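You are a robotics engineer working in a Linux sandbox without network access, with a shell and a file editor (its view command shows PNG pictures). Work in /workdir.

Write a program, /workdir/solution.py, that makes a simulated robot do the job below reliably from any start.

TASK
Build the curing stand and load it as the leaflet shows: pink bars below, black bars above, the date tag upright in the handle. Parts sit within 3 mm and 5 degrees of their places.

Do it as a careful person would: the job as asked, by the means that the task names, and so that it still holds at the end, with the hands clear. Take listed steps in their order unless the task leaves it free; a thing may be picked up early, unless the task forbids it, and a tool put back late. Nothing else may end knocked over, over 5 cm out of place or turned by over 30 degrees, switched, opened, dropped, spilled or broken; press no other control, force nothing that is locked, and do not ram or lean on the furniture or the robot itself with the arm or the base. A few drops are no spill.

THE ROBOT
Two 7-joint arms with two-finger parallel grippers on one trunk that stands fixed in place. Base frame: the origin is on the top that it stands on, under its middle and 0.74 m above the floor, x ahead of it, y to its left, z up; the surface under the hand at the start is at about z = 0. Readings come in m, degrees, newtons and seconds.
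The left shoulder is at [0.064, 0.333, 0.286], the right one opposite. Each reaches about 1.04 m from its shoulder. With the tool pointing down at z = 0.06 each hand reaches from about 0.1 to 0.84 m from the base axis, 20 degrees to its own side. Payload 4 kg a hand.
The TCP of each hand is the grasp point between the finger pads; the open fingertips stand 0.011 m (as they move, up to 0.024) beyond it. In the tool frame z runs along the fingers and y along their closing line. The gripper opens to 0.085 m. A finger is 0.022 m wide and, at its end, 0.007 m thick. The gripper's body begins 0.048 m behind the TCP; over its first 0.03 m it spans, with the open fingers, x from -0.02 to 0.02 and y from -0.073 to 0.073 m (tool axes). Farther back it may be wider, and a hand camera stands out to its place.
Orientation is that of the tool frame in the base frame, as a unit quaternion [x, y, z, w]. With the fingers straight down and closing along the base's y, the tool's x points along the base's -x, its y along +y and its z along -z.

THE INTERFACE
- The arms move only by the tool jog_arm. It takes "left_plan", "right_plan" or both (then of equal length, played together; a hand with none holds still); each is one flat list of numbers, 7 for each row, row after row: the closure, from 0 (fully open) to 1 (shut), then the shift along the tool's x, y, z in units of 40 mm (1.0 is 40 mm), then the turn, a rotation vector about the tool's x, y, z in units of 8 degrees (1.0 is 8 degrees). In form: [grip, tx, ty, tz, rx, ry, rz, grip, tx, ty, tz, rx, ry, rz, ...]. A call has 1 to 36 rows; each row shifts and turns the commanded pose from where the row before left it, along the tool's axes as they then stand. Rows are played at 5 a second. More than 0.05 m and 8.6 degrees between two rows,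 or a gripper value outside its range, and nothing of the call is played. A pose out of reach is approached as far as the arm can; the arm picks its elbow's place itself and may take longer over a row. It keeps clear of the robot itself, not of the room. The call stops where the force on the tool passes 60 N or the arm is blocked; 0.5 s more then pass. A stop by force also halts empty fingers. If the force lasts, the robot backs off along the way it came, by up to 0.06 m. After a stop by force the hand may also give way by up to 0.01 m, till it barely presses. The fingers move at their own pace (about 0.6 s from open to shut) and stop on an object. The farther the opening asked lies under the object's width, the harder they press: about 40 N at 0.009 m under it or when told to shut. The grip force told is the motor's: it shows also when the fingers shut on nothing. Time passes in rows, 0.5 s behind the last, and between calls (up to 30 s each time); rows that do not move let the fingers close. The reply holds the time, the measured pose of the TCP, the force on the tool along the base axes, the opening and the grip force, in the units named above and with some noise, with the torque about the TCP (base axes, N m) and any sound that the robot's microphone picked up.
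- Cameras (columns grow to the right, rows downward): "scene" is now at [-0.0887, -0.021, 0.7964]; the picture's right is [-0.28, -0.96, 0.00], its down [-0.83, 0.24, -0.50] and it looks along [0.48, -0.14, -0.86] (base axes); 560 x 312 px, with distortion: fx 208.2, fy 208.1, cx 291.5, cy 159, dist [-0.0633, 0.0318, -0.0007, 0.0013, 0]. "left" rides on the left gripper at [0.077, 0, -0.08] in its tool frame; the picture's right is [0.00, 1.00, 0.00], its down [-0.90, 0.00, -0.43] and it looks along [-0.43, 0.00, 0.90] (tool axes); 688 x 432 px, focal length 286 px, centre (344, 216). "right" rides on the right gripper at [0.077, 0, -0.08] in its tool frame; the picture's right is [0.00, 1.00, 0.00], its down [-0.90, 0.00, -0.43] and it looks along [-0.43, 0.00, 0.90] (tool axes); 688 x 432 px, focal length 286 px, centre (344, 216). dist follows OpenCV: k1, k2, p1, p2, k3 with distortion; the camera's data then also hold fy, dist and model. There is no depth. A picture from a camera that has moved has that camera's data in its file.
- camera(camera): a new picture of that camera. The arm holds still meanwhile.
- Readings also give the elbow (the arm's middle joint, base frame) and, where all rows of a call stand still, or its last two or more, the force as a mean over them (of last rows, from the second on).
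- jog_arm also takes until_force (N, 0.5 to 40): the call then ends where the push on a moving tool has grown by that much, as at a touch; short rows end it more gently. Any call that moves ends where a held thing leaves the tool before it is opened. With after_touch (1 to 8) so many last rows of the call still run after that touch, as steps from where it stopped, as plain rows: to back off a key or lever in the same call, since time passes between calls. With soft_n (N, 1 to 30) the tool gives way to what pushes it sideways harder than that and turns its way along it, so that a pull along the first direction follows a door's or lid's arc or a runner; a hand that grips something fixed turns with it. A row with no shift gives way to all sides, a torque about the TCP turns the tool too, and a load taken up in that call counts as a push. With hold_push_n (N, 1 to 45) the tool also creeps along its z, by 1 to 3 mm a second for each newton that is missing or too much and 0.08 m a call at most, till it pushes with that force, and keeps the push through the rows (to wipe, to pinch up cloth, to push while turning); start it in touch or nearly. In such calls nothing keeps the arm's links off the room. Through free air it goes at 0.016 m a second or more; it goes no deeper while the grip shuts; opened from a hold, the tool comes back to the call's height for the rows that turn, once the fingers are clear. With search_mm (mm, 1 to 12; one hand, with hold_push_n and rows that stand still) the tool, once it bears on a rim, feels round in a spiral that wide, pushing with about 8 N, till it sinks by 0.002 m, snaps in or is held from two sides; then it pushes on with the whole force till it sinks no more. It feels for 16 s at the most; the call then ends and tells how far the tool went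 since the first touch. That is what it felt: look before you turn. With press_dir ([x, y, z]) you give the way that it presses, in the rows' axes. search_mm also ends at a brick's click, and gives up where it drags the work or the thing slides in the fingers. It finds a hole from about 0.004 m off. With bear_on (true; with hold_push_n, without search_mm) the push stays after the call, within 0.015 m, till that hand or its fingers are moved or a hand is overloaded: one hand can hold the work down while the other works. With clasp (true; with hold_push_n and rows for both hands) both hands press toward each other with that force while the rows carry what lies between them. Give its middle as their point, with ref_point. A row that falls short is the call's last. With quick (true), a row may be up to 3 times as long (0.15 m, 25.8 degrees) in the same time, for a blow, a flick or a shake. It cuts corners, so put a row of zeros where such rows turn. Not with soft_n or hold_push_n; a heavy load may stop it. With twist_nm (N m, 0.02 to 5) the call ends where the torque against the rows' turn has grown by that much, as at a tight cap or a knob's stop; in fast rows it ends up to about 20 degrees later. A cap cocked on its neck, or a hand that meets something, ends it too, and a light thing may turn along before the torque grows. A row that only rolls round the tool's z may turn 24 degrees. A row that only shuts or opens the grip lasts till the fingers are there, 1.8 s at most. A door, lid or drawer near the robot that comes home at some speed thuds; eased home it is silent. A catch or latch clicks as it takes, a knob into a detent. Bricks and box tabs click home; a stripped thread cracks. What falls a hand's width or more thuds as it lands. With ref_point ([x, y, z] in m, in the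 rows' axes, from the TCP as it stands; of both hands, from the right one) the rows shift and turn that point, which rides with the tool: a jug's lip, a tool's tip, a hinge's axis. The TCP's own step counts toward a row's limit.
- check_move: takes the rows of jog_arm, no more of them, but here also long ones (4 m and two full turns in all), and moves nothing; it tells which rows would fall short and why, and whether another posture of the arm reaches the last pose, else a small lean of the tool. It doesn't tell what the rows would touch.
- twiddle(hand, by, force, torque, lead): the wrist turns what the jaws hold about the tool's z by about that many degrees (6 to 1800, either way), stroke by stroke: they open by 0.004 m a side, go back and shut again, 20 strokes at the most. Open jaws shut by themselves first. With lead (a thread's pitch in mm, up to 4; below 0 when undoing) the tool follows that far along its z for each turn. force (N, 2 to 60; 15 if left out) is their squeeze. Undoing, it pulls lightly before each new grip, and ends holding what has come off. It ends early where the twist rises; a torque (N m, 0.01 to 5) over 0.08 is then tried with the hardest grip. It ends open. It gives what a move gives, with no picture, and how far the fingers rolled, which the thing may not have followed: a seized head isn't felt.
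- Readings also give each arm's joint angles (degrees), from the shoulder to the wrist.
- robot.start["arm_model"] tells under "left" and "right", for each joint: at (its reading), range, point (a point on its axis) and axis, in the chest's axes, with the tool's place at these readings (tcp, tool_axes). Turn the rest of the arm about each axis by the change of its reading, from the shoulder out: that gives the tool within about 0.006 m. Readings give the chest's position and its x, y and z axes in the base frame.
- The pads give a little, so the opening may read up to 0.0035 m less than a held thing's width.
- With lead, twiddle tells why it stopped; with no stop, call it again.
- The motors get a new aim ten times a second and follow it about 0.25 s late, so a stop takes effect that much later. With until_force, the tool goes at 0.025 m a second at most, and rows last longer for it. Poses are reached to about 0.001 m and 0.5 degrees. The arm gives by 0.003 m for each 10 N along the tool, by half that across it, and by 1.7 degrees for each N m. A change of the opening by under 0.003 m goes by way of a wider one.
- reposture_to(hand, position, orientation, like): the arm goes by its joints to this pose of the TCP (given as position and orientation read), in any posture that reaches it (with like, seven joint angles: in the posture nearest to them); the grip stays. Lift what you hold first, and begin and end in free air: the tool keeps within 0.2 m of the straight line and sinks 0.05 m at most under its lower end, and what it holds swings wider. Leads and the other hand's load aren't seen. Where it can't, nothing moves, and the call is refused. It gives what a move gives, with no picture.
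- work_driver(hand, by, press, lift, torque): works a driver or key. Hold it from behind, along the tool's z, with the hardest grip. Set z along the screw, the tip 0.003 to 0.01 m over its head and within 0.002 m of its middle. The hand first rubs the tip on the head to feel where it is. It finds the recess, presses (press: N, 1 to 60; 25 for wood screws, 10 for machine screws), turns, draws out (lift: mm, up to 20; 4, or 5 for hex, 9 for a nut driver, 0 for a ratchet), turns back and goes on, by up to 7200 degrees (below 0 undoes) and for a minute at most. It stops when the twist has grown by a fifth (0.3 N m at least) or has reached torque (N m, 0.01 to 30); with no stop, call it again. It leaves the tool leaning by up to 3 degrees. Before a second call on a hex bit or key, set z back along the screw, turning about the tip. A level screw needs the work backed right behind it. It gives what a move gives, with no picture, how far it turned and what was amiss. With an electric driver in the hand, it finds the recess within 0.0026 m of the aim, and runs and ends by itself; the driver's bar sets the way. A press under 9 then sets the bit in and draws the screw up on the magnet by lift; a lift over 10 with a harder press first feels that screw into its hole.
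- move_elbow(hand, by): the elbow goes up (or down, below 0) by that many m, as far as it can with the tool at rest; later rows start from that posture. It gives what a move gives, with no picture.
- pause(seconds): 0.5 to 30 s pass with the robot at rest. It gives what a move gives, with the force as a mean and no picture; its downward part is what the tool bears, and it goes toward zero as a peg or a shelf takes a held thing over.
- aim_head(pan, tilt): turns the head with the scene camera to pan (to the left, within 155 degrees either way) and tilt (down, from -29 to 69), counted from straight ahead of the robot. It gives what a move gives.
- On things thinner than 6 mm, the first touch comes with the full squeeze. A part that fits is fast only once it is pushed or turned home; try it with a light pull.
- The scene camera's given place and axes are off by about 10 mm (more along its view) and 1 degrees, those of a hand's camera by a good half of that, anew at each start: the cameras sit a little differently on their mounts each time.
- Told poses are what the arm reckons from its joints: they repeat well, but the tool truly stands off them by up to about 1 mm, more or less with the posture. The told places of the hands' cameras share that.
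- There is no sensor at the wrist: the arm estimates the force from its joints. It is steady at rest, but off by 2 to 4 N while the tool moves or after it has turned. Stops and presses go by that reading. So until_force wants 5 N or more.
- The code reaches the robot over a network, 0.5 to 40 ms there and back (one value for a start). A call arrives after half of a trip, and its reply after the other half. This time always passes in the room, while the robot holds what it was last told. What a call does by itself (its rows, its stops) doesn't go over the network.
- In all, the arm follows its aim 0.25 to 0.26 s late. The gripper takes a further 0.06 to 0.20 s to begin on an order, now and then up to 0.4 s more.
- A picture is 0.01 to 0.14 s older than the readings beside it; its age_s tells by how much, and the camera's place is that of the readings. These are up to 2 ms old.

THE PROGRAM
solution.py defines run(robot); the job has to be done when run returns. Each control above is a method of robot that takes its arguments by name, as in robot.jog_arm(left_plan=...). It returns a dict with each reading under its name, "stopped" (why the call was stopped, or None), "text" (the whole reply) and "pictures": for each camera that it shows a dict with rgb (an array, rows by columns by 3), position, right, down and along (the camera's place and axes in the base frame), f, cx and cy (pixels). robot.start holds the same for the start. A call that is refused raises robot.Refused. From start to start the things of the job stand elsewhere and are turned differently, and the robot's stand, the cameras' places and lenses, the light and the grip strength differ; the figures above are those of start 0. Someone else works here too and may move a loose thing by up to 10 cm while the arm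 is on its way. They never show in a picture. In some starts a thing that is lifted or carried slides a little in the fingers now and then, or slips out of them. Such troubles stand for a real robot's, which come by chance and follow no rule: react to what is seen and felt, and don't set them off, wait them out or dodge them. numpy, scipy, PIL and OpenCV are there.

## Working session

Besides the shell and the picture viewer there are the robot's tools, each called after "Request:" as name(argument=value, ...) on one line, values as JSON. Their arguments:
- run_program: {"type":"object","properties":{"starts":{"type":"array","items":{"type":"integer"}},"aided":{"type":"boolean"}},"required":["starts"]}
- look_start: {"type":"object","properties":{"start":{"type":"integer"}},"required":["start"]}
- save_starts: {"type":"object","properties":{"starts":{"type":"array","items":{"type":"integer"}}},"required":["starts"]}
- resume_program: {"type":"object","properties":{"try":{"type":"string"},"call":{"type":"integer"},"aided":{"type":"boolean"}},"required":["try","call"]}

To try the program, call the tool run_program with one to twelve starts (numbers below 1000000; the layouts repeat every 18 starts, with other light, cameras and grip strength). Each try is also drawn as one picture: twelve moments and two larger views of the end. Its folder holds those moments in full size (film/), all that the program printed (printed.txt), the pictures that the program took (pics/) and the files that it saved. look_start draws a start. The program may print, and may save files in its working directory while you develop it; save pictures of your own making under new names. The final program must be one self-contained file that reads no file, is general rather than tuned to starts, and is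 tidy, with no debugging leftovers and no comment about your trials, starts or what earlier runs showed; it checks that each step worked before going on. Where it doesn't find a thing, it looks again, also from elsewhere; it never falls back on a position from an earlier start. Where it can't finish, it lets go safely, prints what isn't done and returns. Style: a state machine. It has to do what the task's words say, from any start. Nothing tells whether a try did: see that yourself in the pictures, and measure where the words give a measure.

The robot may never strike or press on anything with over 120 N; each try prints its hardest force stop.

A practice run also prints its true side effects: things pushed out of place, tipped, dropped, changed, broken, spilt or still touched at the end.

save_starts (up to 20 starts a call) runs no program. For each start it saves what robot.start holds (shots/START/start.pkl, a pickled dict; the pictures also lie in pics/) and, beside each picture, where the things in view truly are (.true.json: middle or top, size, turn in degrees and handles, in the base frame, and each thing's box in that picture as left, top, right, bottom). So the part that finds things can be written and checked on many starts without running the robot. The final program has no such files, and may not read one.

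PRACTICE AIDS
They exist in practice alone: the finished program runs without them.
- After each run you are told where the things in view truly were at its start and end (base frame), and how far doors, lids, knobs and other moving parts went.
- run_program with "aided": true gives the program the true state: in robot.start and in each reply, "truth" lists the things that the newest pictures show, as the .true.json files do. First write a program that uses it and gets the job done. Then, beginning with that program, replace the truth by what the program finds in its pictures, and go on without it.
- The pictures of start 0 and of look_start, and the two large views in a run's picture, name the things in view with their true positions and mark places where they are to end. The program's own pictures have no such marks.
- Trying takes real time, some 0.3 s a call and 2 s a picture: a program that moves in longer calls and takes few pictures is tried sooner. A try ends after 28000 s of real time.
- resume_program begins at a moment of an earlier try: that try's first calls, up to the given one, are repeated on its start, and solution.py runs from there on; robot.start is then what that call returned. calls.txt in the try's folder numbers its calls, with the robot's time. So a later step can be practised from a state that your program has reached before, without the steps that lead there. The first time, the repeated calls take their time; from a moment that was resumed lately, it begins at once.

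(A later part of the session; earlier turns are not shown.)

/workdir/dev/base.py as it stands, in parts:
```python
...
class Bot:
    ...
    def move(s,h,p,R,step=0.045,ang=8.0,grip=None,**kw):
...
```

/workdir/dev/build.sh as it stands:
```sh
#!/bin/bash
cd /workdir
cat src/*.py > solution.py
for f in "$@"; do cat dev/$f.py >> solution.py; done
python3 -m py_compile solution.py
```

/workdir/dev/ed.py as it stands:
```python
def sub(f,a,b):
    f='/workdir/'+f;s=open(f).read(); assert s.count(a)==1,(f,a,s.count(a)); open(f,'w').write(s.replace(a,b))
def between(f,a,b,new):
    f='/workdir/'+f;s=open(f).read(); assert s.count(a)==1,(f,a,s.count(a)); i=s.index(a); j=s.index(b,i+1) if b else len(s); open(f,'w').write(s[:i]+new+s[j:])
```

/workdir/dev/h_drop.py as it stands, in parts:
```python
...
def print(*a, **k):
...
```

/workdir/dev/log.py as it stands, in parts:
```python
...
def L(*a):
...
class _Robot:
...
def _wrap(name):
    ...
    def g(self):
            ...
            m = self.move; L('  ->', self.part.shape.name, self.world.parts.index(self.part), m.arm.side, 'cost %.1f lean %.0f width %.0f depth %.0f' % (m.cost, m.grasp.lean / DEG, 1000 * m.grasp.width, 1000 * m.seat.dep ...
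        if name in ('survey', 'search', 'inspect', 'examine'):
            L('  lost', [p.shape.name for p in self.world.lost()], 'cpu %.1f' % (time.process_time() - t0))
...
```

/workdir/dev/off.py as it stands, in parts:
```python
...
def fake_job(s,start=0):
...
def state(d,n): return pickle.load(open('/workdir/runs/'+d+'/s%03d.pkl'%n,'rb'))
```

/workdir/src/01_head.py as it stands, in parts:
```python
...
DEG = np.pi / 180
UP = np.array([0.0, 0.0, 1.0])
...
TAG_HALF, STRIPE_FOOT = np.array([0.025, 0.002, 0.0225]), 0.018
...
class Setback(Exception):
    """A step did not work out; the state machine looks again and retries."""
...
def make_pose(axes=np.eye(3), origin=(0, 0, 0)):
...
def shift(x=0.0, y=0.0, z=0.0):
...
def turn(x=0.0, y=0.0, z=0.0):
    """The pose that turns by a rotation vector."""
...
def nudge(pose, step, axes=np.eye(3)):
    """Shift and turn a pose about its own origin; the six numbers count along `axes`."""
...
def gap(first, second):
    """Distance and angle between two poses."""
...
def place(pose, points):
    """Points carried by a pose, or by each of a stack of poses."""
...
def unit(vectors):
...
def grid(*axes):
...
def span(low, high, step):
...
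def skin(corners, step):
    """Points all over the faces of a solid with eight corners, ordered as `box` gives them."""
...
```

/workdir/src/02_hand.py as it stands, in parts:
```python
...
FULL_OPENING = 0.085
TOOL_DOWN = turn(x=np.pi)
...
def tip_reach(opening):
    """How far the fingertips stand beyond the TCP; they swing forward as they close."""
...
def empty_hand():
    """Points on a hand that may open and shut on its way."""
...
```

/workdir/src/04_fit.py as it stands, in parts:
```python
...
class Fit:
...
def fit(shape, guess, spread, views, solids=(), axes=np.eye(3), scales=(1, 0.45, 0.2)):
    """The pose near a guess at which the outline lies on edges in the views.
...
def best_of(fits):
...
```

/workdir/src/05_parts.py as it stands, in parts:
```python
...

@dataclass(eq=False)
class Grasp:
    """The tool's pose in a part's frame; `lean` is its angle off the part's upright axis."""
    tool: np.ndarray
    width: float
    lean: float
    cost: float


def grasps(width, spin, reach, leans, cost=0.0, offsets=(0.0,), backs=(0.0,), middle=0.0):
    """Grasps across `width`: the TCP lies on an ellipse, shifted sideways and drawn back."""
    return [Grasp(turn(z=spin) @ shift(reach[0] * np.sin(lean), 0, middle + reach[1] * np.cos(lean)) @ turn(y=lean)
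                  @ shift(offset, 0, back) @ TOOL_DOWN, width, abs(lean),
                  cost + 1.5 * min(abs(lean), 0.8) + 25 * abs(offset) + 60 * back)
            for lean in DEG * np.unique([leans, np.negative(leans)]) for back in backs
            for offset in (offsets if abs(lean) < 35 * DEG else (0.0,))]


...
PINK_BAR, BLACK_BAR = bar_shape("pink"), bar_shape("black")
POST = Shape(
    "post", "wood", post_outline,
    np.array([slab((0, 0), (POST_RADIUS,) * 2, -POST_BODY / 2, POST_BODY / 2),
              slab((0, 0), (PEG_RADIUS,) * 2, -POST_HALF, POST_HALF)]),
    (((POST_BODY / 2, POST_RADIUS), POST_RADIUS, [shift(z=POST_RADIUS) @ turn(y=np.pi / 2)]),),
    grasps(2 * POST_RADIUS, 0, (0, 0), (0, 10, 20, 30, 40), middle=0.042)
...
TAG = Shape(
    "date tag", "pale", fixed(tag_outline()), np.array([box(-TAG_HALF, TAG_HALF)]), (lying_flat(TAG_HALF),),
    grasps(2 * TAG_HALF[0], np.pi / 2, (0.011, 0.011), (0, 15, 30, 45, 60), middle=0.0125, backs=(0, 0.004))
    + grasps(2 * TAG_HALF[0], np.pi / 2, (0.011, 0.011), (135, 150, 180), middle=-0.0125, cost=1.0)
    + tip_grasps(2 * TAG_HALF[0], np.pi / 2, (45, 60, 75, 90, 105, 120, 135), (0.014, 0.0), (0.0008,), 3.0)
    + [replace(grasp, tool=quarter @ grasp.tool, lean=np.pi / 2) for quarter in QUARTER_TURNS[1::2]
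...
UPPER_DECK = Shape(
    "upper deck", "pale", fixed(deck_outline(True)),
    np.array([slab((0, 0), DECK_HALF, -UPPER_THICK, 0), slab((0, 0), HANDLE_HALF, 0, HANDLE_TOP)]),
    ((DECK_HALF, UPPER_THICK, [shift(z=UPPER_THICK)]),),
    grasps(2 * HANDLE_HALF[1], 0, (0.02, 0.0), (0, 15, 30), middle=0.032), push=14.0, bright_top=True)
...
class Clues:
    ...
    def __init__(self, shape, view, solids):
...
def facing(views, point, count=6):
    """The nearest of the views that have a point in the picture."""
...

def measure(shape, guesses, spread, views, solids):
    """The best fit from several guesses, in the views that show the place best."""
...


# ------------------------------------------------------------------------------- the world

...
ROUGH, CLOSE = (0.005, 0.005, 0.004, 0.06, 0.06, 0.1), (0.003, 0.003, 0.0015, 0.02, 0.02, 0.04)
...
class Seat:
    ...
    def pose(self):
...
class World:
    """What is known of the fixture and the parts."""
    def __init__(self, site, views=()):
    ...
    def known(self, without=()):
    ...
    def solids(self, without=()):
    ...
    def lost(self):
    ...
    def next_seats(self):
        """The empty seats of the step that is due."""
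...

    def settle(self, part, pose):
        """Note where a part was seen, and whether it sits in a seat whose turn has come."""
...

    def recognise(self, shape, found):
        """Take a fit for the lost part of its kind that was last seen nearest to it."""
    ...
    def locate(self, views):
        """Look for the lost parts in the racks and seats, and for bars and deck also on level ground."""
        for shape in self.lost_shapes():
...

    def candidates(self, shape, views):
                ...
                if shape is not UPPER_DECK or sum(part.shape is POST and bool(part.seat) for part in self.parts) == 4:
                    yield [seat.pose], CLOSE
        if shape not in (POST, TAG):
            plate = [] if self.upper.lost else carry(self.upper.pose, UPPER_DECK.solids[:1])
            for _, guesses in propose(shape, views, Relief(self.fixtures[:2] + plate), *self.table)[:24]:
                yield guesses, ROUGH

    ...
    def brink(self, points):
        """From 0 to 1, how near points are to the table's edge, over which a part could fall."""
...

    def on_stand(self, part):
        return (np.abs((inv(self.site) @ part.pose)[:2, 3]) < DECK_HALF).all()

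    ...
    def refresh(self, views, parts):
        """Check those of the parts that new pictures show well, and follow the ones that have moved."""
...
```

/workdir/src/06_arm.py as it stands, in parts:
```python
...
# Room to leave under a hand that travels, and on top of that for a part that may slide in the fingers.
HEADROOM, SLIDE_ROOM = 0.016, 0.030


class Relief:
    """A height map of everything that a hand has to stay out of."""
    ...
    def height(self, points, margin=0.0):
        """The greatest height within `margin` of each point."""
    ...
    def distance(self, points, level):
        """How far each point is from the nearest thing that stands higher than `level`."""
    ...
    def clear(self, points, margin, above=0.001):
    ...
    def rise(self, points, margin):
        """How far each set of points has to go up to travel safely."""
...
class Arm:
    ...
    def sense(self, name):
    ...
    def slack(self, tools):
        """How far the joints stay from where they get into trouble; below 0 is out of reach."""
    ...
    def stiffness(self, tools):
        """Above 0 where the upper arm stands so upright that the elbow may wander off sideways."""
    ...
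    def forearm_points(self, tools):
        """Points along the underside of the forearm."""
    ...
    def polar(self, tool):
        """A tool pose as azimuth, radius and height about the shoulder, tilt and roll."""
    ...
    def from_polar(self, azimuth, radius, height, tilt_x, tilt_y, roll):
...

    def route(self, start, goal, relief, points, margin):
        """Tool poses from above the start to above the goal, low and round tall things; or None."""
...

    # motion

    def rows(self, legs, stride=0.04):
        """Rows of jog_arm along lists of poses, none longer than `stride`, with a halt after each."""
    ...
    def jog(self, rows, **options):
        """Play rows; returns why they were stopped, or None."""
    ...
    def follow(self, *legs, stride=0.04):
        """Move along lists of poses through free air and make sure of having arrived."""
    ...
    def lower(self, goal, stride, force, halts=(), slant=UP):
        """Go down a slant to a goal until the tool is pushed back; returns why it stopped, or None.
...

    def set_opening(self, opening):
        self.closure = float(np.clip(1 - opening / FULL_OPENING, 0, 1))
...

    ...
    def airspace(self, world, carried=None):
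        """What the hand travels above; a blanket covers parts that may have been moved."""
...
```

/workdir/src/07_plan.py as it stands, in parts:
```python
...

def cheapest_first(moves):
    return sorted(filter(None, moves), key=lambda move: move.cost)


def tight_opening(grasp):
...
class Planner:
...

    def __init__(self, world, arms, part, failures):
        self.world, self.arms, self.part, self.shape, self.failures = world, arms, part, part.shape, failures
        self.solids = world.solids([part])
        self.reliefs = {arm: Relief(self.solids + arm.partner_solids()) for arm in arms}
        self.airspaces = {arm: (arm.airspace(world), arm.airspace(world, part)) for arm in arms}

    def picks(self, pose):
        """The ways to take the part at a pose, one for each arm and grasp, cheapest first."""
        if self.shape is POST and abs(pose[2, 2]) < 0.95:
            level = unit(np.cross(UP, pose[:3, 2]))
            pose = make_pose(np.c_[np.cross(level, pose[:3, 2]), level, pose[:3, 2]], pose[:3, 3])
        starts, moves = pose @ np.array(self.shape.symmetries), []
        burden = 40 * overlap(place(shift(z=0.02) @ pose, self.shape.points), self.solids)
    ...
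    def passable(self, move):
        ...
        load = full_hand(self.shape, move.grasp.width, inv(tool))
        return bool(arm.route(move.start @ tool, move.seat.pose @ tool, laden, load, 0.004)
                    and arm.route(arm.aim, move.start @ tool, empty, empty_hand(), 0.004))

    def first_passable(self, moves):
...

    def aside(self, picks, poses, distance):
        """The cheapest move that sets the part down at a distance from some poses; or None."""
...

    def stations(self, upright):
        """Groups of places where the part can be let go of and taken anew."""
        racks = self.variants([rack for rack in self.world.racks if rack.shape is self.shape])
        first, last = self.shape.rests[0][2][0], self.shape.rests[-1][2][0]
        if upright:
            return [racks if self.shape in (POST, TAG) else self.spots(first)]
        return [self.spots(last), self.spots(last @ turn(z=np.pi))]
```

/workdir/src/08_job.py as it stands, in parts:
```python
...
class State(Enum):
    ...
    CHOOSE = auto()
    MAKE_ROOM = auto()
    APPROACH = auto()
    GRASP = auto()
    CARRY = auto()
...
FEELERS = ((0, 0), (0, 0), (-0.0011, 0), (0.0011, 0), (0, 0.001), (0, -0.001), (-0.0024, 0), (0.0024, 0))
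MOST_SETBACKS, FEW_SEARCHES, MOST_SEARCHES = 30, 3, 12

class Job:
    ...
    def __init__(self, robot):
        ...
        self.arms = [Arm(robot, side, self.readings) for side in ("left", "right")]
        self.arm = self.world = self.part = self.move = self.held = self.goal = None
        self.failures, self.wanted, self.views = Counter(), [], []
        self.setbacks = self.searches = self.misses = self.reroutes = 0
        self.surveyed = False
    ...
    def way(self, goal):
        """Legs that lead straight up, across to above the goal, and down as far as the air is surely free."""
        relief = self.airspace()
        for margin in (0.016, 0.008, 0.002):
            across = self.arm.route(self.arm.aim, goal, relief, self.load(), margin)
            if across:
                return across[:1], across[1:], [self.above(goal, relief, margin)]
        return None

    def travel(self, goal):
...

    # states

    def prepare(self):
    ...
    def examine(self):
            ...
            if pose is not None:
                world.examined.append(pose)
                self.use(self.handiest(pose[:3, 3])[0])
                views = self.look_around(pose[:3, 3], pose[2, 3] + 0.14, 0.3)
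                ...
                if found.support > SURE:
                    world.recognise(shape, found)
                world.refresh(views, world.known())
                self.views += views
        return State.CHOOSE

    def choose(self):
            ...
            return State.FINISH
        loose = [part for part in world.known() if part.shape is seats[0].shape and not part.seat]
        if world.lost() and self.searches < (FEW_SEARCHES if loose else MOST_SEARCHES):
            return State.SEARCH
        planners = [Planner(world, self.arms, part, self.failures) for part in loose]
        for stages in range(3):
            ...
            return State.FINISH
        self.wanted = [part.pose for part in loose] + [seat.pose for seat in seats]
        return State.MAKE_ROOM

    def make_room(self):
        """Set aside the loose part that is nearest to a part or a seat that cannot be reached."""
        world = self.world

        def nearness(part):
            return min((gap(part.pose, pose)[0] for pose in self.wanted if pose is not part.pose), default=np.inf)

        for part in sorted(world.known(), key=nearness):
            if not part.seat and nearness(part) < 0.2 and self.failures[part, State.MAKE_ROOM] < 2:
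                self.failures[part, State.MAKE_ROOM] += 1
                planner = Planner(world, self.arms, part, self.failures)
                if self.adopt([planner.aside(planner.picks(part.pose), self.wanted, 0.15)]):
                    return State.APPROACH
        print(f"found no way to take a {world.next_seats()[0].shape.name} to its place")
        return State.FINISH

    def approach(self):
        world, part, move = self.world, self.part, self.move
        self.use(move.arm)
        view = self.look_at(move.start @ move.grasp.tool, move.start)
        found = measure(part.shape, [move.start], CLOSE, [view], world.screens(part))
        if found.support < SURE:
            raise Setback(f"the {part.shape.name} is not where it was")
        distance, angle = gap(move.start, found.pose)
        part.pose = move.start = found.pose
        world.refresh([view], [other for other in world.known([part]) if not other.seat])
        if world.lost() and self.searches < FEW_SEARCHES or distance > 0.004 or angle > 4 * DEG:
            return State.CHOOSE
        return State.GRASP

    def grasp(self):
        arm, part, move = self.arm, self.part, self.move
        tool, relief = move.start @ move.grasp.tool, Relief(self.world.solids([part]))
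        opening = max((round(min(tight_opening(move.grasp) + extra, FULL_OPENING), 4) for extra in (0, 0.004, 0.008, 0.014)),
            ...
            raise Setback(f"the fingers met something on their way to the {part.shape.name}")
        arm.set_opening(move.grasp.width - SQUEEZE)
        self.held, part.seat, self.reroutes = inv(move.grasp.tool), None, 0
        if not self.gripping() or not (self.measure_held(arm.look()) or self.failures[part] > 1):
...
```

```bash
cd /workdir/dev && cat > e8.py <<'EOF'
from ed import *
sub('src/05_parts.py','(0.014, 0.0), (0.0008,), 3.0)','(0.014, 0.0), (0.004, 0.0008), 1.6)')
between('src/05_parts.py','def measure(shape','# ------------------------------------------------------------------------------- the world','''def laid_flat(pose, solids):
    """The tag's pose, made to lie on the ground if it nearly does; pictures tell its height too roughly."""
    tilt = np.cross(pose[:3, 1] * np.sign(pose[2, 1]), UP)
    if norm(tilt) > 3 * DEG:
        return pose
    drop = Relief(solids).height(place(pose, TAG.core)).max() + TAG_HALF[1] - pose[2, 3]
    return nudge(pose, np.r_[drop * UP, tilt]) if abs(drop) < 0.003 else pose


def measure(shape, guesses, spread, views, solids):
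    """The best fit from several guesses, in the views that show the place best."""
    views = facing(views, guesses[0][:3, 3])
    found = best_of(fit(shape, guess, spread, views, solids) for guess in guesses) if views else Fit(guesses[0])
    return replace(found, pose=laid_flat(found.pose, solids)) if shape is TAG else found


''')
sub('src/05_parts.py','''                    yield [seat.pose], CLOSE
''','''                    yield [seat.pose], CLOSE
        for part in self.lost():
            if part.shape is shape:
                yield [part.pose], ROUGH
''')
sub('src/05_parts.py','''        """Look for the lost parts in the racks and seats, and for bars and deck also on level ground."""''',
'''        """Look for the lost parts in racks and seats, where they last were, and for bars and deck on level ground."""''')
sub('src/05_parts.py','''    def on_stand(self, part):''','''    def peril(self, points):
        """From 0 to 1, how hard a part would be to get back from under each point; worst is behind the stand."""
        x, y, _ = place(inv(self.site), points).T
        across = np.interp(x, (-0.11, -0.05, 0.0, 0.06, 0.14, 0.2), (0, 0.4, 0.5, 1, 1, 0.7))
        return np.maximum(across * np.interp(np.abs(y), (0.17, 0.29), (1, 0)), self.brink(points) ** 2)

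    def on_stand(self, part):''')
between('src/06_arm.py','    def route(self','    # motion','''    def sweep(self, start, goal, pull, skew):
        """Close tool poses on an arc about the shoulder, pulled in most where `skew` puts its middle."""
        first, last, shares = self.polar(start), self.polar(goal), np.linspace(0, 1, 200)
        knots = first + shares[:, None] * (last - first)
        knots[:, 1] -= pull * np.sin(np.pi * shares ** skew) * min(1.0, 2 * abs(last[0] - first[0]))
        steps = np.abs(np.diff(knots, axis=0))
        marks = np.r_[0, np.cumsum(np.maximum(np.hypot(steps[:, 0] * knots[1:, 1], steps[:, 1]) / 0.02,
                                              (steps[:, 0] + norm(steps[:, 3:], axis=1)) / (5 * DEG)) + 1e-9)]
        chosen = np.searchsorted(marks, np.linspace(0, marks[-1], int(marks[-1]) + 2))
        return np.array([self.from_polar(*knot) for knot in knots[chosen]])

    def routes(self, start, goal, relief, points, margin):
        """Ways from above the start to above the goal, low and round tall things: a cost and tool poses."""
        least_slack = min(self.slack(start), 0) - 2 * DEG
        for pull, skew in DETOURS:
            tools = self.sweep(start, goal, pull, skew)
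            ramps = 0.02 * np.maximum(np.abs(np.subtract.outer(range(len(tools)), range(len(tools)))) - 1, 0)
            needs = (tools[:, 2, 3] + relief.rise(place(tools, points), margin) - ramps).max(1)
            heights = np.minimum(np.maximum.accumulate(needs), np.maximum.accumulate(needs[::-1])[::-1])
            for extra in (0.0, 0.05, 0.1):
                tools[:, 2, 3] = heights + extra
                if (heights.max() + extra < 0.5 and self.slack(tools).min() > least_slack
                        and relief.clear(self.forearm_points(tools), 0.05).all()):
                    yield heights.mean() + extra + 0.3 * abs(pull) + 0.2 * self.stiffness(tools).mean(), tools
                    break

''')
sub('src/06_arm.py','''HEADROOM, SLIDE_ROOM = 0.016, 0.030
''','''HEADROOM, SLIDE_ROOM = 0.016, 0.030
# How far a route may be pulled toward the shoulder, and whether midway (1) or nearer to its end.
DETOURS = (*product((0.0, 0.06, -0.06, 0.12, -0.12, 0.2), [1]), *product((0.06, 0.12, 0.2), [2.2]))
''')
sub('src/07_plan.py','''        return bool(arm.route(move.start @ tool, move.seat.pose @ tool, laden, load, 0.004)
                    and arm.route(arm.aim, move.start @ tool, empty, empty_hand(), 0.004))
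''','''        return (any(arm.routes(move.start @ tool, move.seat.pose @ tool, laden, load, 0.004))
                and any(arm.routes(arm.aim, move.start @ tool, empty, empty_hand(), 0.004)))
''')
sub('src/08_job.py','''        relief = self.airspace()
        for margin in (0.016, 0.008, 0.002):
            across = self.arm.route(self.arm.aim, goal, relief, self.load(), margin)
            if across:
                return across[:1], across[1:], [self.above(goal, relief, margin)]
        return None
''','''        def price(route):
            cost, tools = route
            return cost + (0.0 if self.held is None else 0.02 * self.world.peril(tools[:, :3, 3]).sum())

        relief = self.airspace()
        for margin in (0.016, 0.008, 0.002):
            routes = list(self.arm.routes(self.arm.aim, goal, relief, self.load(), margin))
            if routes:
                _, across = min(routes, key=price)
                return across[:1], across[1:], [self.above(goal, relief, margin)]
        return None
''')
sub('src/08_job.py','''                world.examined.append(pose)
''','')
sub('src/08_job.py','''                    world.recognise(shape, found)
                world.refresh(views''','''                    world.recognise(shape, found)
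                else:
                    world.examined.append(pose)
                world.refresh(views''')
sub('src/08_job.py','''        arm.set_opening(move.grasp.width - SQUEEZE)
''','''        if np.ptp(place(move.start, part.shape.points)[:, 2]) < THIN:
            arm.set_opening(tight_opening(move.grasp))
            arm.lower(shift(z=-THIN) @ tool, 0.0015, TOUCH)
        arm.set_opening(move.grasp.width - SQUEEZE)
''')
sub('src/08_job.py','''MOST_SETBACKS,''','''# A part that lies lower than this is taken with the fingertips on the ground, which a light force tells.
THIN, TOUCH = 0.006, 7.0
MOST_SETBACKS,''')
EOF
python3 e8.py; cat t_plan.py
```

```text
exec(open('/workdir/dev/off.py').read())
def true_world(s,flip=0):
    T=truth(s);d=[t for t in T if t['name']=='lower deck'][0]['centre']
    w=World(shift(d[0],d[1]))
    for t in T:
        sh={'rose soap':PINK_BAR,'charcoal soap':BLACK_BAR,'upper deck':UPPER_DECK,'post':POST,'date tag':TAG}.get(t['name'])
        if not sh: continue
        P=shift(*t['centre'])@turn(z=t['yaw']*DEG)
        if sh is UPPER_DECK: P=P@turn(z=np.pi/2)@shift(z=-0.014)
        elif t['tilt']>45: P=P@turn(z=flip*np.pi)@turn(x=np.pi/2)
        w.settle([p for p in w.lost() if p.shape is sh][0],P)
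    return w
if __name__=='__main__':
  for s in (range(18) if len(sys.argv)<2 else map(int,sys.argv[1:])):
   for flip in ((0,1) if any(t['tilt']>45 for t in truth(s)) else (0,)):
    w=true_world(s,flip);arms=fake_arms(s);out=[];t0=time.time()
    if w.lost(): print('lost',[p.shape.name for p in w.lost()])
    while w.empty_seats():
        sh=w.empty_seats()[0].shape;best=None
        for stages in range(3):
            for p in [p for p in w.known() if p.shape is sh and not p.seat]:
                pl=Planner(w,arms,p,Counter())
                m=pl.plan(p.pose,pl.variants([q for q in w.empty_seats() if q.shape is sh]),stages)
                if m and (not best or m.cost<best[0].cost): best=(m,p)
            if best: break
        if not best: out.append('FAIL '+sh.name);break
        m,p=best;w.settle(p,m.seat.pose)
        out.append('%s%s%.1f%s%s'%(sh.name[:2],m.arm.side[0].upper(),m.cost,'' if m.grasp.lean==0 else '/%d'%round(m.grasp.lean/DEG),('w' if m.grasp.width>0.05 else '')+'*'*stages))
    print(s,flip,'%.0fs'%(time.time()-t0),*out,flush=True)
```

```bash
cd /workdir && grep -c "laid_flat\|def peril\|def tip_grasps" src/05_parts.py && grep -c "def routes\|def sweep\|DETOURS" src/06_arm.py && grep -c "THIN\|def price" src/08_job.py && grep -n "\.route(" src/*.py dev/*.py; cd dev && python3 -c "
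from off import *
print([len(s.grasps) for s in (PINK_BAR,POST,TAG,UPPER_DECK)])" && python3 t_plan.py 0 3
```

```text
4
4
4
dev/e4.py:24:            r=a.route(a.aim,g,rel,hand_points(FULL_OPENING))
dev/e4.py:35:        a.follow(a.route(a.aim,a.home(),rel,hand_points(FULL_OPENING)))
dev/e5.py:18:        r=a.route(a.aim,g,rel,hand_points(FULL_OPENING))
dev/e8.py:67:sub('src/07_plan.py','''        return bool(arm.route(move.start @ tool, move.seat.pose @ tool, laden, load, 0.004)
dev/e8.py:68:                    and arm.route(arm.aim, move.start @ tool, empty, empty_hand(), 0.004))
dev/e8.py:74:            across = self.arm.route(self.arm.aim, goal, relief, self.load(), margin)
[226, 89, 90, 5]
0 0 11s piL0.2 piL0.8 piL1.2/15 piR6.3/75w* piR0.6 poR0.0 poR0.1 poR0.7/20 poR0.7/20 upL0.3 blL0.0 blR0.4 blR1.0 blR1.2/15 daR2.0/30
0 1 13s piL0.2 piL0.8 piL1.2/15 piR5.1/75w* piR0.7 poR0.0 poR0.1 poR0.7/20 poR0.7/20 upL0.3 blL0.0 blR0.4 blR1.0 blR1.2/15 daR2.0/30
3 0 14s piR0.0 piL0.0 piL0.9 piL1.4w poR0.2 poR0.3 poL0.5/10 poL0.5/10 upR0.3 blL0.1 blR0.4/15 blL1.1/15 blL8.6/45w* blR0.6 daL0.2
3 1 25s piR0.0 piL0.0 piL0.9 piL1.4w poR0.2 poR0.3 poL0.5/10 poL0.5/10 upR0.3 blL0.1 blR0.4/15 blL1.1/15 blL12.7/105w** blR4.0/45w* blR0.6 daL0.2
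```

```bash
cd /workdir/dev && cat > e8.py <<'EOF'
from ed import *
sub('src/07_plan.py','''def cheapest_first(moves):''','''@dataclass(eq=False)
class Drag:
    """One arm presses its shut fingertips on a part, at the pose `tool`, and draws it along `way`."""
    cost: float
    arm: Arm
    tool: np.ndarray
    way: np.ndarray


# Poses of the shut hand, upright or leaning, with the lowest edge of its fingertips on the origin.
PRESSES = [Grasp(turn(z=yaw) @ turn(*lean * np.array(axis)) @ shift(*np.sign(lean) * np.array(tip), tip_reach(0)) @ TOOL_DOWN,
                 0.0, abs(lean), 1.5 * abs(lean))
           for yaw in np.arange(24) * np.pi / 12 for axis, tip in (((1, 0), (0, 0.007)), ((0, 1), (-0.011, 0)))
           for lean in DEG * np.array([0, 10, -10, 22, -22, 38, -38]) if lean or axis[0]]


def cheapest_first(moves):''')
sub('src/07_plan.py','''    def __init__(self, world, arms, part, failures):
        self.world, self.arms, self.part, self.shape, self.failures = world, arms, part, part.shape, failures
        self.solids = world.solids([part])
''','''    def __init__(self, world, arms, part, failures, without=()):
        self.world, self.arms, self.part, self.shape, self.failures = world, arms, part, part.shape, failures
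        self.solids = world.solids([part, *without])
''')
sub('src/07_plan.py','''    def picks(self, pose):
        """The ways to take the part at a pose, one for each arm and grasp, cheapest first."""
        if self.shape is POST and abs(pose[2, 2]) < 0.95:
            level = unit(np.cross(UP, pose[:3, 2]))
            pose = make_pose(np.c_[np.cross(level, pose[:3, 2]), level, pose[:3, 2]], pose[:3, 3])
        starts''','''    def squared(self, pose):
        """The pose, but for a lying post rolled so that its y axis is level."""
        if self.shape is not POST or abs(pose[2, 2]) > 0.95:
            return pose
        level = unit(np.cross(UP, pose[:3, 2]))
        return make_pose(np.c_[np.cross(level, pose[:3, 2]), level, pose[:3, 2]], pose[:3, 3])

    def picks(self, pose):
        """The ways to take the part at a pose, one for each arm and grasp, cheapest first."""
        pose = self.squared(pose)
        starts''')
between('src/07_plan.py','    def stations(self, upright):',None,'''    def stations(self, upright):
        """Groups of places where the part can be let go of and taken anew."""
        racks = self.variants([rack for rack in self.world.racks if rack.shape is self.shape])
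        first, last = self.shape.rests[0][2][0], self.shape.rests[-1][2][0]
        if upright:
            return [racks if self.shape in (POST, TAG) else self.spots(first)]
        return [self.spots(last), self.spots(last @ turn(z=np.pi))]

    def feasible(self, seats):
        return any(self.plan(self.part.pose, self.variants(seats), stages) for stages in range(3))

    def slides(self, pose):
        """Level ways on which nothing stands before the part, each with a cost for where it ends; cheapest first."""
        relief, core, slides = Relief(self.solids), place(pose, self.shape.core), []
        longest = pose[:2, np.argmax(np.ptp(self.shape.solids[0], axis=0) * norm(pose[:2, :3], axis=0))]
        sunk = max((relief.height(core) - core[:, 2]).max(), 0.002) + 0.001
        for yaw, length in product(np.arange(16) * np.pi / 8, (0.03, 0.05, 0.08, 0.12, 0.17, 0.23, 0.3, 0.38)):
            way = length * turn(z=yaw)[:3, :2] @ unit(longest)
            if relief.clear(core + span(0, 1, 0.008 / length)[:, None, None] * way, 0, -sunk).all():
                ground = relief.height(core + way)
                room = relief.distance(place(pose, self.shape.points) + way, ground.max() + 0.004).min()
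                slides.append((70 * max(0.035 - room, 0) + 60 * min(np.ptp(ground), 0.01) + 5 * length
                               + 3 * self.world.peril(core + way).mean(), way))
        return sorted(slides, key=lambda slide: slide[0])

    def drag(self):
        """The cheapest way to draw the part out into the open; or None."""
        pose, corners = self.squared(self.part.pose), self.shape.solids[0]
        surface = place(pose, skin(corners, 0.003))
        anchors = place(pose, corners.mean(0) + grid(*[(0, 0.3 * size, -0.3 * size) if size > 0.04 else (0,)
                                                       for size in np.ptp(corners, axis=0)]))
        tops = [shift(x, y, surface[norm(surface[:, :2] - (x, y), axis=1) < 0.008, 2].max()) for x, y, _ in anchors]
        tools = np.array([top @ press.tool for top in tops for press in PRESSES])
        leans = np.array([press.cost + 15 * gap(top, tops[0])[0] for top in tops for press in PRESSES])
        drags, slides = [], self.slides(pose)[:12]
        for arm in self.arms:
            firsts = leans + awkwardness(arm, tools, PRESSES[0], self.reliefs[arm], 0.3)
            kept = np.argsort(firsts)[:min(np.isfinite(firsts).sum(), 150)]
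            for cost, way in slides if len(kept) else ():
                costs = firsts[kept] + np.max([awkwardness(arm, shift(*share * way) @ tools[kept], PRESSES[0], self.reliefs[arm], 0.3)
                                               for share in span(0, 1, 0.015 / norm(way))], 0)
                if np.isfinite(costs.min()):
                    drags.append(Drag(cost + costs.min(), arm, tools[kept[costs.argmin()]], way))
        return next((drag for drag in cheapest_first(drags)
                     if any(drag.arm.routes(drag.arm.aim, drag.tool, self.airspaces[drag.arm][0], empty_hand(), 0.004))), None)


''')
sub('src/06_arm.py','''    def set_opening(self, opening):''','''    def rub(self, way, push):
        """Press down and slide along a level way, step by step, until the tool sinks or is held back."""
        start = self.tool()
        for share in span(0, 1, 0.015 / norm(way))[1:]:
            self.aim = self.tool()
            goal = shift(*share * way[:2], self.aim[2, 3] - start[2, 3]) @ start
            stopped = self.jog(self.rows([[goal]], 0.004), hold_push_n=push, press_dir=(-self.aim[2, :3]).tolist())
            if stopped or start[2, 3] - self.tool()[2, 3] > 0.007 or norm(self.sense("wrist_force")[:2]) > 2.5 * push:
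                break
        self.aim = self.tool()

    def set_opening(self, opening):''')
sub('src/08_job.py','''    MAKE_ROOM = auto()
''','''    MAKE_ROOM = auto()
    DRAG = auto()
''')
sub('src/08_job.py','''        self.arm = self.world = self.part = self.move = self.held = self.goal = None
        self.failures, self.wanted, self.views = Counter(), [], []
''','''        self.arm = self.world = self.part = self.move = self.pull = self.held = self.goal = None
        self.failures, self.views = Counter(), []
''')
sub('src/08_job.py','''        loose = [part for part in world.known() if part.shape is seats[0].shape and not part.seat]
        if world.lost()''','''        loose = world.due()
        if world.lost()''')
sub('src/05_parts.py','''    def settle(self, part, pose):''','''    def due(self):
        """The loose parts that the step that is due can use."""
        return [part for part in self.known() if part.shape is self.next_seats()[0].shape and not part.seat]

    def settle(self, part, pose):''')
between('src/08_job.py','''        self.wanted = [part.pose''','    def approach(self):','''        return State.MAKE_ROOM

    def make_room(self):
        """Set aside what is in the way of the parts that are due; what cannot be taken is dragged."""
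        world = self.world
        wanted = [thing.pose for thing in world.due() + world.next_seats()]
        for part in self.blockers(wanted) + world.due():
            if self.failures[part, State.MAKE_ROOM] < MOST_SHIFTS:
                self.failures[part, State.MAKE_ROOM] += 1
                planner = Planner(world, self.arms, part, self.failures)
                if self.adopt([planner.aside(planner.picks(part.pose), wanted, 0.15)]):
                    return State.APPROACH
                self.part, self.pull = part, planner.drag()
                if self.pull:
                    return State.DRAG
        print(f"found no way to take a {world.next_seats()[0].shape.name} to its place")
        return State.FINISH

    def drag(self):
        arm, part, tool = self.pull.arm, self.part, self.pull.tool
        self.use(arm)
        self.travel(shift(z=0.012) @ tool)
        part.lost, self.searches = True, 0
        arm.set_opening(0.0)
        arm.follow([shift(z=0.012) @ tool], stride=0.02)
        if not arm.lower(shift(z=-0.012) @ tool, 0.002, TOUCH):
            raise Setback(f"the fingertips did not meet the {part.shape.name}")
        arm.rub(self.pull.way, TOUCH)
        part.pose = shift(*(arm.aim - tool)[:2, 3]) @ part.pose
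        arm.follow([shift(z=0.04) @ arm.aim], stride=0.01)
        self.travel(arm.aim)
        arm.set_opening(FULL_OPENING)
        return State.CHOOSE

''')
sub('src/08_job.py','''    # states
''','''    def blockers(self, wanted):
        """The fewest of the loose parts near some poses that have to go for a due part to reach a seat."""
        world = self.world

        def nearness(part):
            return min(gap(part.pose, pose)[0] for pose in wanted)

        near = sorted((part for part in world.known(world.due()) if not part.seat and nearness(part) < 0.22), key=nearness)
        for without in [[part] for part in near[:5]] + [near[:count] for count in range(2, len(near) + 1)]:
            if any(Planner(world, self.arms, part, self.failures, without).feasible(world.next_seats()) for part in world.due()):
                return without
        return []

    # states
''')
sub('src/08_job.py','MOST_SETBACKS, FEW_SEARCHES, MOST_SEARCHES = 30, 3, 12','MOST_SETBACKS, MOST_SHIFTS, FEW_SEARCHES, MOST_SEARCHES = 30, 7, 3, 12')
sub('dev/log.py',"        if name in ('survey', 'search'","        if name == 'make_room' and r is State.DRAG:\n            m = self.pull; L('  !! drag', self.part.shape.name, m.arm.side, 'cost %.1f' % m.cost, 'at', np.round(1000 * m.tool[:3, 3]), 'z', m.tool[:3, 2], 'by', np.round(1000 * m.way), 'cpu %.1f' % (time.process_time() - t0))\n        if name in ('survey', 'search'")
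EOF
python3 e8.py; cd ..; for r in 024_start4 024_start8 024_start15 025_start0 025_start1 025_start5 025_start7; do echo $r $(grep -E "^CHOOSE" runs/$r/log.txt | tail -2 | tr '\n' ' ') $(tail -2 runs/$r/printed.txt| cut -c1-60); done
```

```text
024_start4 CHOOSE (#878) CHOOSE (#891) found no way to take a date tag to its place not in place: 1 x date tag
024_start8 CHOOSE (#509) CHOOSE (#519) found no way to take a pink bar to its place not in place: 1 x pink bar, 4 x post, 1 x upper deck, 4 x bl
024_start15 CHOOSE (#391) CHOOSE (#403) found no way to take a post to its place not in place: 1 x post, 1 x upper deck, 4 x black bar, 1 x d
025_start0 CHOOSE (#746) CHOOSE (#757) a post is nowhere to be seen not in place: 2 x post, 1 x upper deck, 4 x black bar, 1 x d
025_start1 CHOOSE (#877) CHOOSE (#887) found no way to take a black bar to its place not in place: 2 x black bar, 1 x date tag
025_start5 CHOOSE (#395) CHOOSE (#402) found no way to take a post to its place not in place: 1 x post, 1 x upper deck, 4 x black bar, 1 x d
025_start7 CHOOSE (#796) CHOOSE (#806) found no way to take a post to its place not in place: 3 x post, 1 x upper deck, 4 x black bar, 1 x d
```

```bash
cd /workdir/dev && cat > t_drag.py <<'EOF'
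from off import *
import re
cases=[a.split(':') for a in sys.argv[1:]]
for d,n in cases:
    n=int(n);j=fake_job(state(d,n),int(d.split('start')[1]));w=j.world;j.searches=12;t0=time.time()
    for p in w.due(): 
        q=inv(w.site)@p.pose
        print(d,n,p.shape.name,'site',np.round(1000*q[:3,3]),'up',np.round(q[2,:3],2),'z',np.round(q[:3,2],2))
    st=j.choose()
    if st is State.MAKE_ROOM: st=j.make_room()
    if st is State.APPROACH: m=j.move;print('   move',m.part.shape.name,m.arm.side,'%.1f lean %.0f'%(m.cost,m.grasp.lean/DEG),np.round(1000*m.seat.pose[:3,3]),end=' ')
    if st is State.DRAG: m=j.pull;print('   drag',j.part.shape.name,m.arm.side,'%.1f'%m.cost,np.round(1000*(inv(w.site)@m.tool)[:3,3]),'z',m.tool[:3,2],'x',m.tool[:3,0],np.round(1000*m.way),end=' ')
    print(st.name,'%.0fs'%(time.time()-t0))
EOF
python3 t_drag.py 024_start4:891 024_start8:519 024_start15:403 025_start1:887 025_start5:402 025_start7:806
```

```text
024_start4 891 date tag site [-137.  -41.   12.] up [-0.01  1.    0.02] z [0.8  0.6  0.02]
   move date tag left 7.6 lean 105 [482. 390.  11.] APPROACH 4s
a pink bar is nowhere to be seen
FINISH 0s
024_start15 403 post site [ 46. 171.  19.] up [-0.04  1.    0.  ] z [ 0.79 -0.62  0.  ]
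   drag post left 1.1 [ 48. 177.  54.] z [ 0.04  0.17 -0.98] x [0.25 0.95 0.17] [-14. 119.   0.] DRAG 6s
025_start1 887 black bar site [-270. -315.   16.] up [ 0.04  1.   -0.01] z [-0.19 -0.98 -0.01]
   drag black bar right 2.1 [-261. -317.   54.] z [-0.59  0.16 -0.79] x [0.26 0.97 0.  ] [ 28. -42.   0.] DRAG 10s
025_start5 402 post site [ 84. -33.  10.] up [0.02 1.   0.01] z [-0.   -1.    0.01]
   drag post right 8.4 [ 84. -36.  44.] z [-0.   -0.17 -0.98] x [-1.  0.  0.] [  0. -30.   0.] DRAG 2s
025_start7 806 post site [ 81. 124.  17.] up [ 0.12  0.99 -0.04] z [ 0.03 -1.   -0.04]
   drag post left 7.3 [ 81. 122.  52.] z [ 0.    0.37 -0.93] x [-1.  0.  0.] [  2. -80.   0.] DRAG 4s
```

```bash
cd /workdir/dev && cat > e8.py <<'EOF'
from ed import *
between('src/07_plan.py','# Poses of the shut hand','def cheapest_first(moves):','''def press(yaw, lean, bearing):
    """The shut hand, leaning toward a bearing, with the low part of its fingertips on the origin."""
    tool = turn(z=bearing) @ turn(y=lean) @ turn(z=yaw - bearing) @ TOOL_DOWN
    tips = place(tool, grid((-0.011, 0.011), (-0.007, 0.007), [tip_reach(0)]))
    x, y, _ = np.average(tips, 0, np.exp(-tips[:, 2] / 0.004))
    return Grasp(shift(-x, -y, -tips[:, 2].min()) @ tool, 0.0, lean, 1.5 * lean)


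PRESSES = [press(yaw, lean, bearing) for yaw in np.arange(12) * np.pi / 6 for lean in DEG * np.array([0, 12, 25, 42])
           for bearing in np.arange(12 if lean else 1) * np.pi / 6]


''')
between('src/07_plan.py','    def slides(self, pose):',None,'''    def slides(self, pose):
        """For each level direction in which the part is free, the best way and a cost for where it ends."""
        relief, core, slides = Relief(self.solids), place(pose, self.shape.core), []
        longest = pose[:2, np.argmax(np.ptp(self.shape.solids[0], axis=0) * norm(pose[:2, :3], axis=0))]
        sunk = max((relief.height(core) - core[:, 2]).max(), 0.002) + 0.001

        def rated(way):
            ground = relief.height(core + way)
            room = relief.distance(place(pose, self.shape.points) + way, ground.max() + 0.004).min()
            return (70 * max(0.035 - room, 0) + 60 * min(np.ptp(ground), 0.01) + 6 * norm(way)
                    + 3 * self.world.peril(core + way).mean(), way)

        for yaw in np.arange(16) * np.pi / 8:
            ways = span(0, 0.4, 0.01)[:, None] * (turn(z=yaw)[:3, :2] @ unit(longest))
            free = ways[np.minimum.accumulate(relief.clear(core + ways[:, None], 0, -sunk))][3::2]
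            slides += [min(map(rated, free), key=lambda slide: slide[0])] if len(free) else []
        return slides

    def drag(self):
        """The cheapest way to draw the part out into the open, or as far toward it as a hand can; or None."""
        pose, corners = self.squared(self.part.pose), self.shape.solids[0]
        surface = place(pose, skin(corners, 0.003))
        anchors = place(pose, corners.mean(0) + grid(*[(0, size / 2 - 0.012, 0.012 - size / 2) if size > 0.04 else (0,)
                                                       for size in np.ptp(corners, axis=0)]))
        tops = [shift(x, y, surface[norm(surface[:, :2] - (x, y), axis=1) < 0.008, 2].max()) for x, y, _ in anchors]
        tools = np.array([top @ hand.tool for top in tops for hand in PRESSES])
        costs = np.array([hand.cost + 12 * gap(top, tops[0])[0] for top in tops for hand in PRESSES])
        drags, slides = [], self.slides(pose)
        for arm in self.arms:
            firsts = costs + awkwardness(arm, tools, PRESSES[0], self.reliefs[arm], 0.3)
            kept = np.argsort(firsts)[:min(np.isfinite(firsts).sum(), 120)]
            for cost, way in slides:
                going = kept
                for share in span(0, 1, 0.015 / norm(way))[1:]:
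                    going = going[np.isfinite(awkwardness(arm, shift(*share * way) @ tools[going], PRESSES[0], self.reliefs[arm]))]
                    if len(going) and share * norm(way) > 0.02:
                        drags.append(Drag(cost + firsts[going[0]] + 4 * (1 - share), arm, tools[going[0]], share * way))
        return next((drag for drag in cheapest_first(drags)[:40]
                     if any(drag.arm.routes(drag.arm.aim, drag.tool, self.airspaces[drag.arm][0], empty_hand(), 0.004))), None)


''')
between('src/08_job.py','''        planners = [Planner(world, self.arms, part, self.failures) for part in loose]''','    def drag(self):','''        fallen = [part for part in loose if self.failures[part] and self.failures[part, State.MAKE_ROOM] < MOST_SHIFTS]
        self.stuck = fallen or loose
        if self.plan_for(self.stuck):
            return State.APPROACH
        if any(self.failures[part, State.MAKE_ROOM] < MOST_SHIFTS for part in self.stuck):
            return State.MAKE_ROOM
        print(f"a {seats[0].shape.name} " + ("cannot be taken to its place" if loose else "is nowhere to be seen"))
        return State.FINISH

    def make_room(self):
        """Clear away what blocks the parts that are stuck; a part that cannot be taken is dragged."""
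        world = self.world
        wanted = [thing.pose for thing in self.stuck + world.next_seats()]
        self.failures.update((part, State.MAKE_ROOM) for part in self.stuck)
        for part in self.blockers(wanted) + self.stuck:
            planner = Planner(world, self.arms, part, self.failures)
            if (part in world.due() and part not in self.stuck and self.plan_for([part])
                    or self.adopt([planner.aside(planner.picks(part.pose), wanted, 0.15)])):
                return State.APPROACH
            self.part, self.pull = part, planner.drag()
            if self.pull:
                return State.DRAG
        self.failures.update({(part, State.MAKE_ROOM): MOST_SHIFTS for part in self.stuck})
        return State.CHOOSE

''')
between('src/08_job.py','    def blockers(self, wanted):','    # states','''    def plan_for(self, parts):
        """Take on the best move that brings one of the parts toward a seat, with the fewest regrasps."""
        planners = [Planner(self.world, self.arms, part, self.failures) for part in parts]
        return any(self.adopt(planner.toward_seat(stages) for planner in planners) for stages in range(3))

    def blockers(self, wanted):
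        """The fewest of the loose parts near some poses that have to go for a stuck part to reach a seat."""
        def nearness(part):
            return min(gap(part.pose, pose)[0] for pose in wanted)

        near = sorted((part for part in self.world.known(self.stuck) if not part.seat and nearness(part) < 0.22), key=nearness)
        for without in [[part] for part in near[:5]] + [near[:count] for count in range(2, len(near) + 1)]:
            planners = [Planner(self.world, self.arms, part, self.failures, without) for part in self.stuck]
            if any(planner.toward_seat(stages) for stages in range(3) for planner in planners):
                return without
        return []

''')
sub('src/07_plan.py','''    def feasible(self, seats):
        return any(self.plan(self.part.pose, self.variants(seats), stages) for stages in range(3))

''','')
sub('src/07_plan.py','''    def aside(self, picks''','''    def toward_seat(self, stages):
        return self.plan(self.part.pose, self.variants(self.world.next_seats()), stages)

    def aside(self, picks''')
sub('src/08_job.py','self.failures, self.views = Counter(), []','self.failures, self.views, self.stuck = Counter(), [], []')
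sub('src/08_job.py','MOST_SEARCHES = 30, 7, 3, 12','MOST_SEARCHES = 30, 8, 3, 12')
EOF
python3 e8.py; python3 t_drag.py 024_start15:403 025_start1:887 025_start5:402 025_start7:806
```

```text
024_start15 403 post site [ 46. 171.  19.] up [-0.04  1.    0.  ] z [ 0.79 -0.62  0.  ]
   drag post left 1.0 [ 46. 171.  53.] z [-0.  0. -1.] x [-0. -1.  0.] [-16. 129.   0.] DRAG 2s
025_start1 887 black bar site [-270. -315.   16.] up [ 0.04  1.   -0.01] z [-0.19 -0.98 -0.01]
   drag black bar right 2.1 [-258. -315.   53.] z [-0.67  0.   -0.74] x [-0. -1.  0.] [ 28. -42.   0.] DRAG 7s
025_start5 402 post site [ 84. -33.  10.] up [0.02 1.   0.01] z [-0.   -1.    0.01]
   drag post right 7.2 [ 84. -33.  43.] z [ 0.  0. -1.] x [-1.  0.  0.] [ -0. 248.   0.] DRAG 2s
025_start7 806 post site [ 81. 124.  17.] up [ 0.12  0.99 -0.04] z [ 0.03 -1.   -0.04]
   drag post left 7.2 [82. 84. 50.] z [ 0.    0.21 -0.98] x [-1.  0. -0.] [  2. -70.   0.] DRAG 4s
```

```bash
cd /workdir && cat > dev/mkres.sh <<'EOF'
#!/bin/bash
# usage: [HOOK=h_x] mkres.sh RUN:CALL ...; one build that restores whichever saved state matches the resumed time
cd /workdir
T=""
for c in "$@"; do r=${c%:*}; n=${c#*:}; t=$(awk -v n=$n '$1==n{print $2}' runs/$r/calls.txt); T="$T($t,'$r',$n),"; done
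cat > dev/resume.py <<EOT

def run(robot):
    _JOB[0] = job = Job(_Robot(robot))
    _, d, n = min([$T], key=lambda c: abs(c[0] - robot.start['t'])); L('RESUMED', d, n, robot.start['t'])
    s = pickle.load(open('/workdir/runs/%s/s%03d.pkl' % (d, n), 'rb')); _N[0] = n
    w = job.world = World(s['site']); w.lower.pose = s['lower']
    for p, (pose, lost, seat) in zip(w.parts, s['parts']): p.pose, p.lost, p.seat = pose, lost, None if seat is None else w.seats[seat]
    for a, m, aim, c in zip(job.arms, s['mounts'], s['aims'], s['closures']):
        a.mount, a.aim, a.closure = m, aim, c
        a.picture = dict(f=286., cx=344., cy=216., rgb=np.zeros((432, 688, 3), 'u1'))
    job.arm = job.arms[s['arm']]; job.surveyed = True
    try: (globals().get('scenario') or (lambda j: j.run(State.CHOOSE)))(job)
    except Exception:
        L(traceback.format_exc()); raise
EOT
dev/build.sh log resume $HOOK
EOF
chmod +x dev/mkres.sh
cat > dev/h_step.py <<'EOF'

# ---- dev: stop once the step that was due is complete
def scenario(job):
    shape = job.world.next_seats()[0].shape; choose = Job.choose
    def once(self):
        seats = self.world.next_seats()
        return choose(self) if seats and seats[0].shape is shape else State.FINISH
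    Job.choose = once
    job.run(State.CHOOSE)
EOF
HOOK=h_step dev/mkres.sh 025_start5:402 024_start15:403 025_start1:887 024_start4:891 025_start7:806; cat dev/brief.sh
```

```text
#!/bin/bash
# short account of runs: only what was out of the ordinary, and the last audit
for d in "$@"; do echo "== $d"
grep -E "^  (->.* depth 0 |!!|left MISS|lost/tag)|^(MAKE_ROOM|SEARCH)|seat False|Error|File " $d/log.txt | grep -v "slipped out" | sed "s/ cpu.*//; s/  */ /g; s/ !! //; s/Setback('the .* arm was stopped.*left the tool.*/SLIP/; s/\[ /[/g; s/\. / /g; s/\.\]/]/g; s/SEARCH (\(.*\))/S\1/" | cut -c1-130 | awk '/^(S#|suspect|found| left MISS)/{printf " | %s",$0;next}{printf "\n%s",$0}'; echo
grep "lost/audit" $d/log.txt | tail -1
done
```

Request:
resume_program(try="025_start5", call=402)

```text
start 5: the program ran to its end; ended at 939 s after 50 calls; force stops 0; side effects: none; picture: runs/027_start5/film.png
truly, at the start (base frame, m): upper deck middle [0.228, 0.005, 0.035], turned 85.0 degrees; post middle [0.272, 0.235, 0.077], turned -90.0 degrees; post middle [0.272, 0.3, 0.077], turned -90.0 degrees; post middle [0.272, -0.195, 0.077], turned -90.0 degrees; post middle [0.272, -0.26, 0.077], turned -90.0 degrees; rose soap middle [0.363, 0.39, 0.051], turned -108.0 degrees; rose soap middle [0.24, -0.46, 0.014], turned -41.0 degrees; rose soap middle [0.361, 0.245, 0.051], turned 58.0 degrees; rose soap middle [0.097, -0.228, 0.042], turned 149.0 degrees; charcoal soap middle [0.342, -0.22, 0.051], turned 86.0 degrees; charcoal soap middle [0.253, 0.401, 0.051], turned -63.0 degrees; charcoal soap middle [0.434, -0.37, 0.051], turned 9.0 degrees; charcoal soap middle [0.43, 0.543, 0.042], turned 95.0 degrees; date tag middle [0.2, -0.227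, 0.036], turned -90.0 degrees; lower deck middle [0.392, 0.02, 0.021], turned -90.0 degrees; leaflet middle [0.584, 0.02, 0.133], turned -90.0 degrees
truly, at the end (base frame, m): upper deck middle [0.228, 0.005, 0.035], turned 85.0 degrees; post middle [0.349, 0.155, 0.083], turned -45.0 degrees; post middle [0.435, -0.115, 0.083], turned 170.0 degrees; post middle [0.478, 0.064, 0.009], turned 180.0 degrees; post middle [0.349, -0.115, 0.083], turned -90.0 degrees; rose soap middle [0.392, 0.065, 0.069], turned 180.0 degrees; rose soap middle [0.393, -0.075, 0.069], turned -180.0 degrees; rose soap middle [0.392, -0.025, 0.069], turned -180.0 degrees; rose soap middle [0.393, 0.115, 0.069], turned 180.0 degrees; charcoal soap middle [0.342, -0.22, 0.051], turned 86.0 degrees; charcoal soap middle [0.253, 0.401, 0.051], turned -63.0 degrees; charcoal soap middle [0.434, -0.37, 0.051], turned 9.0 degrees; charcoal soap middle [0.43, 0.544, 0.042], turned 95.0 degrees; date tag middle [0.2, -0.227, 0.036], turned -90.0 degrees; washcloth middle [0.256, -0.854, 0.02], its own corners [[0.263, -0.857, 0.003], [0.31, -0.958, 0.003], [0.157, -0.831, 0.003], [0.3, -0.712, 0.004]], 32% lying open; slat middle [0.097, -0.765, 0.009], turned -92.0 degrees
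a post cannot be taken to its place
not in place: 1 x post, 1 x upper deck, 4 x black bar, 1 x date tag
```

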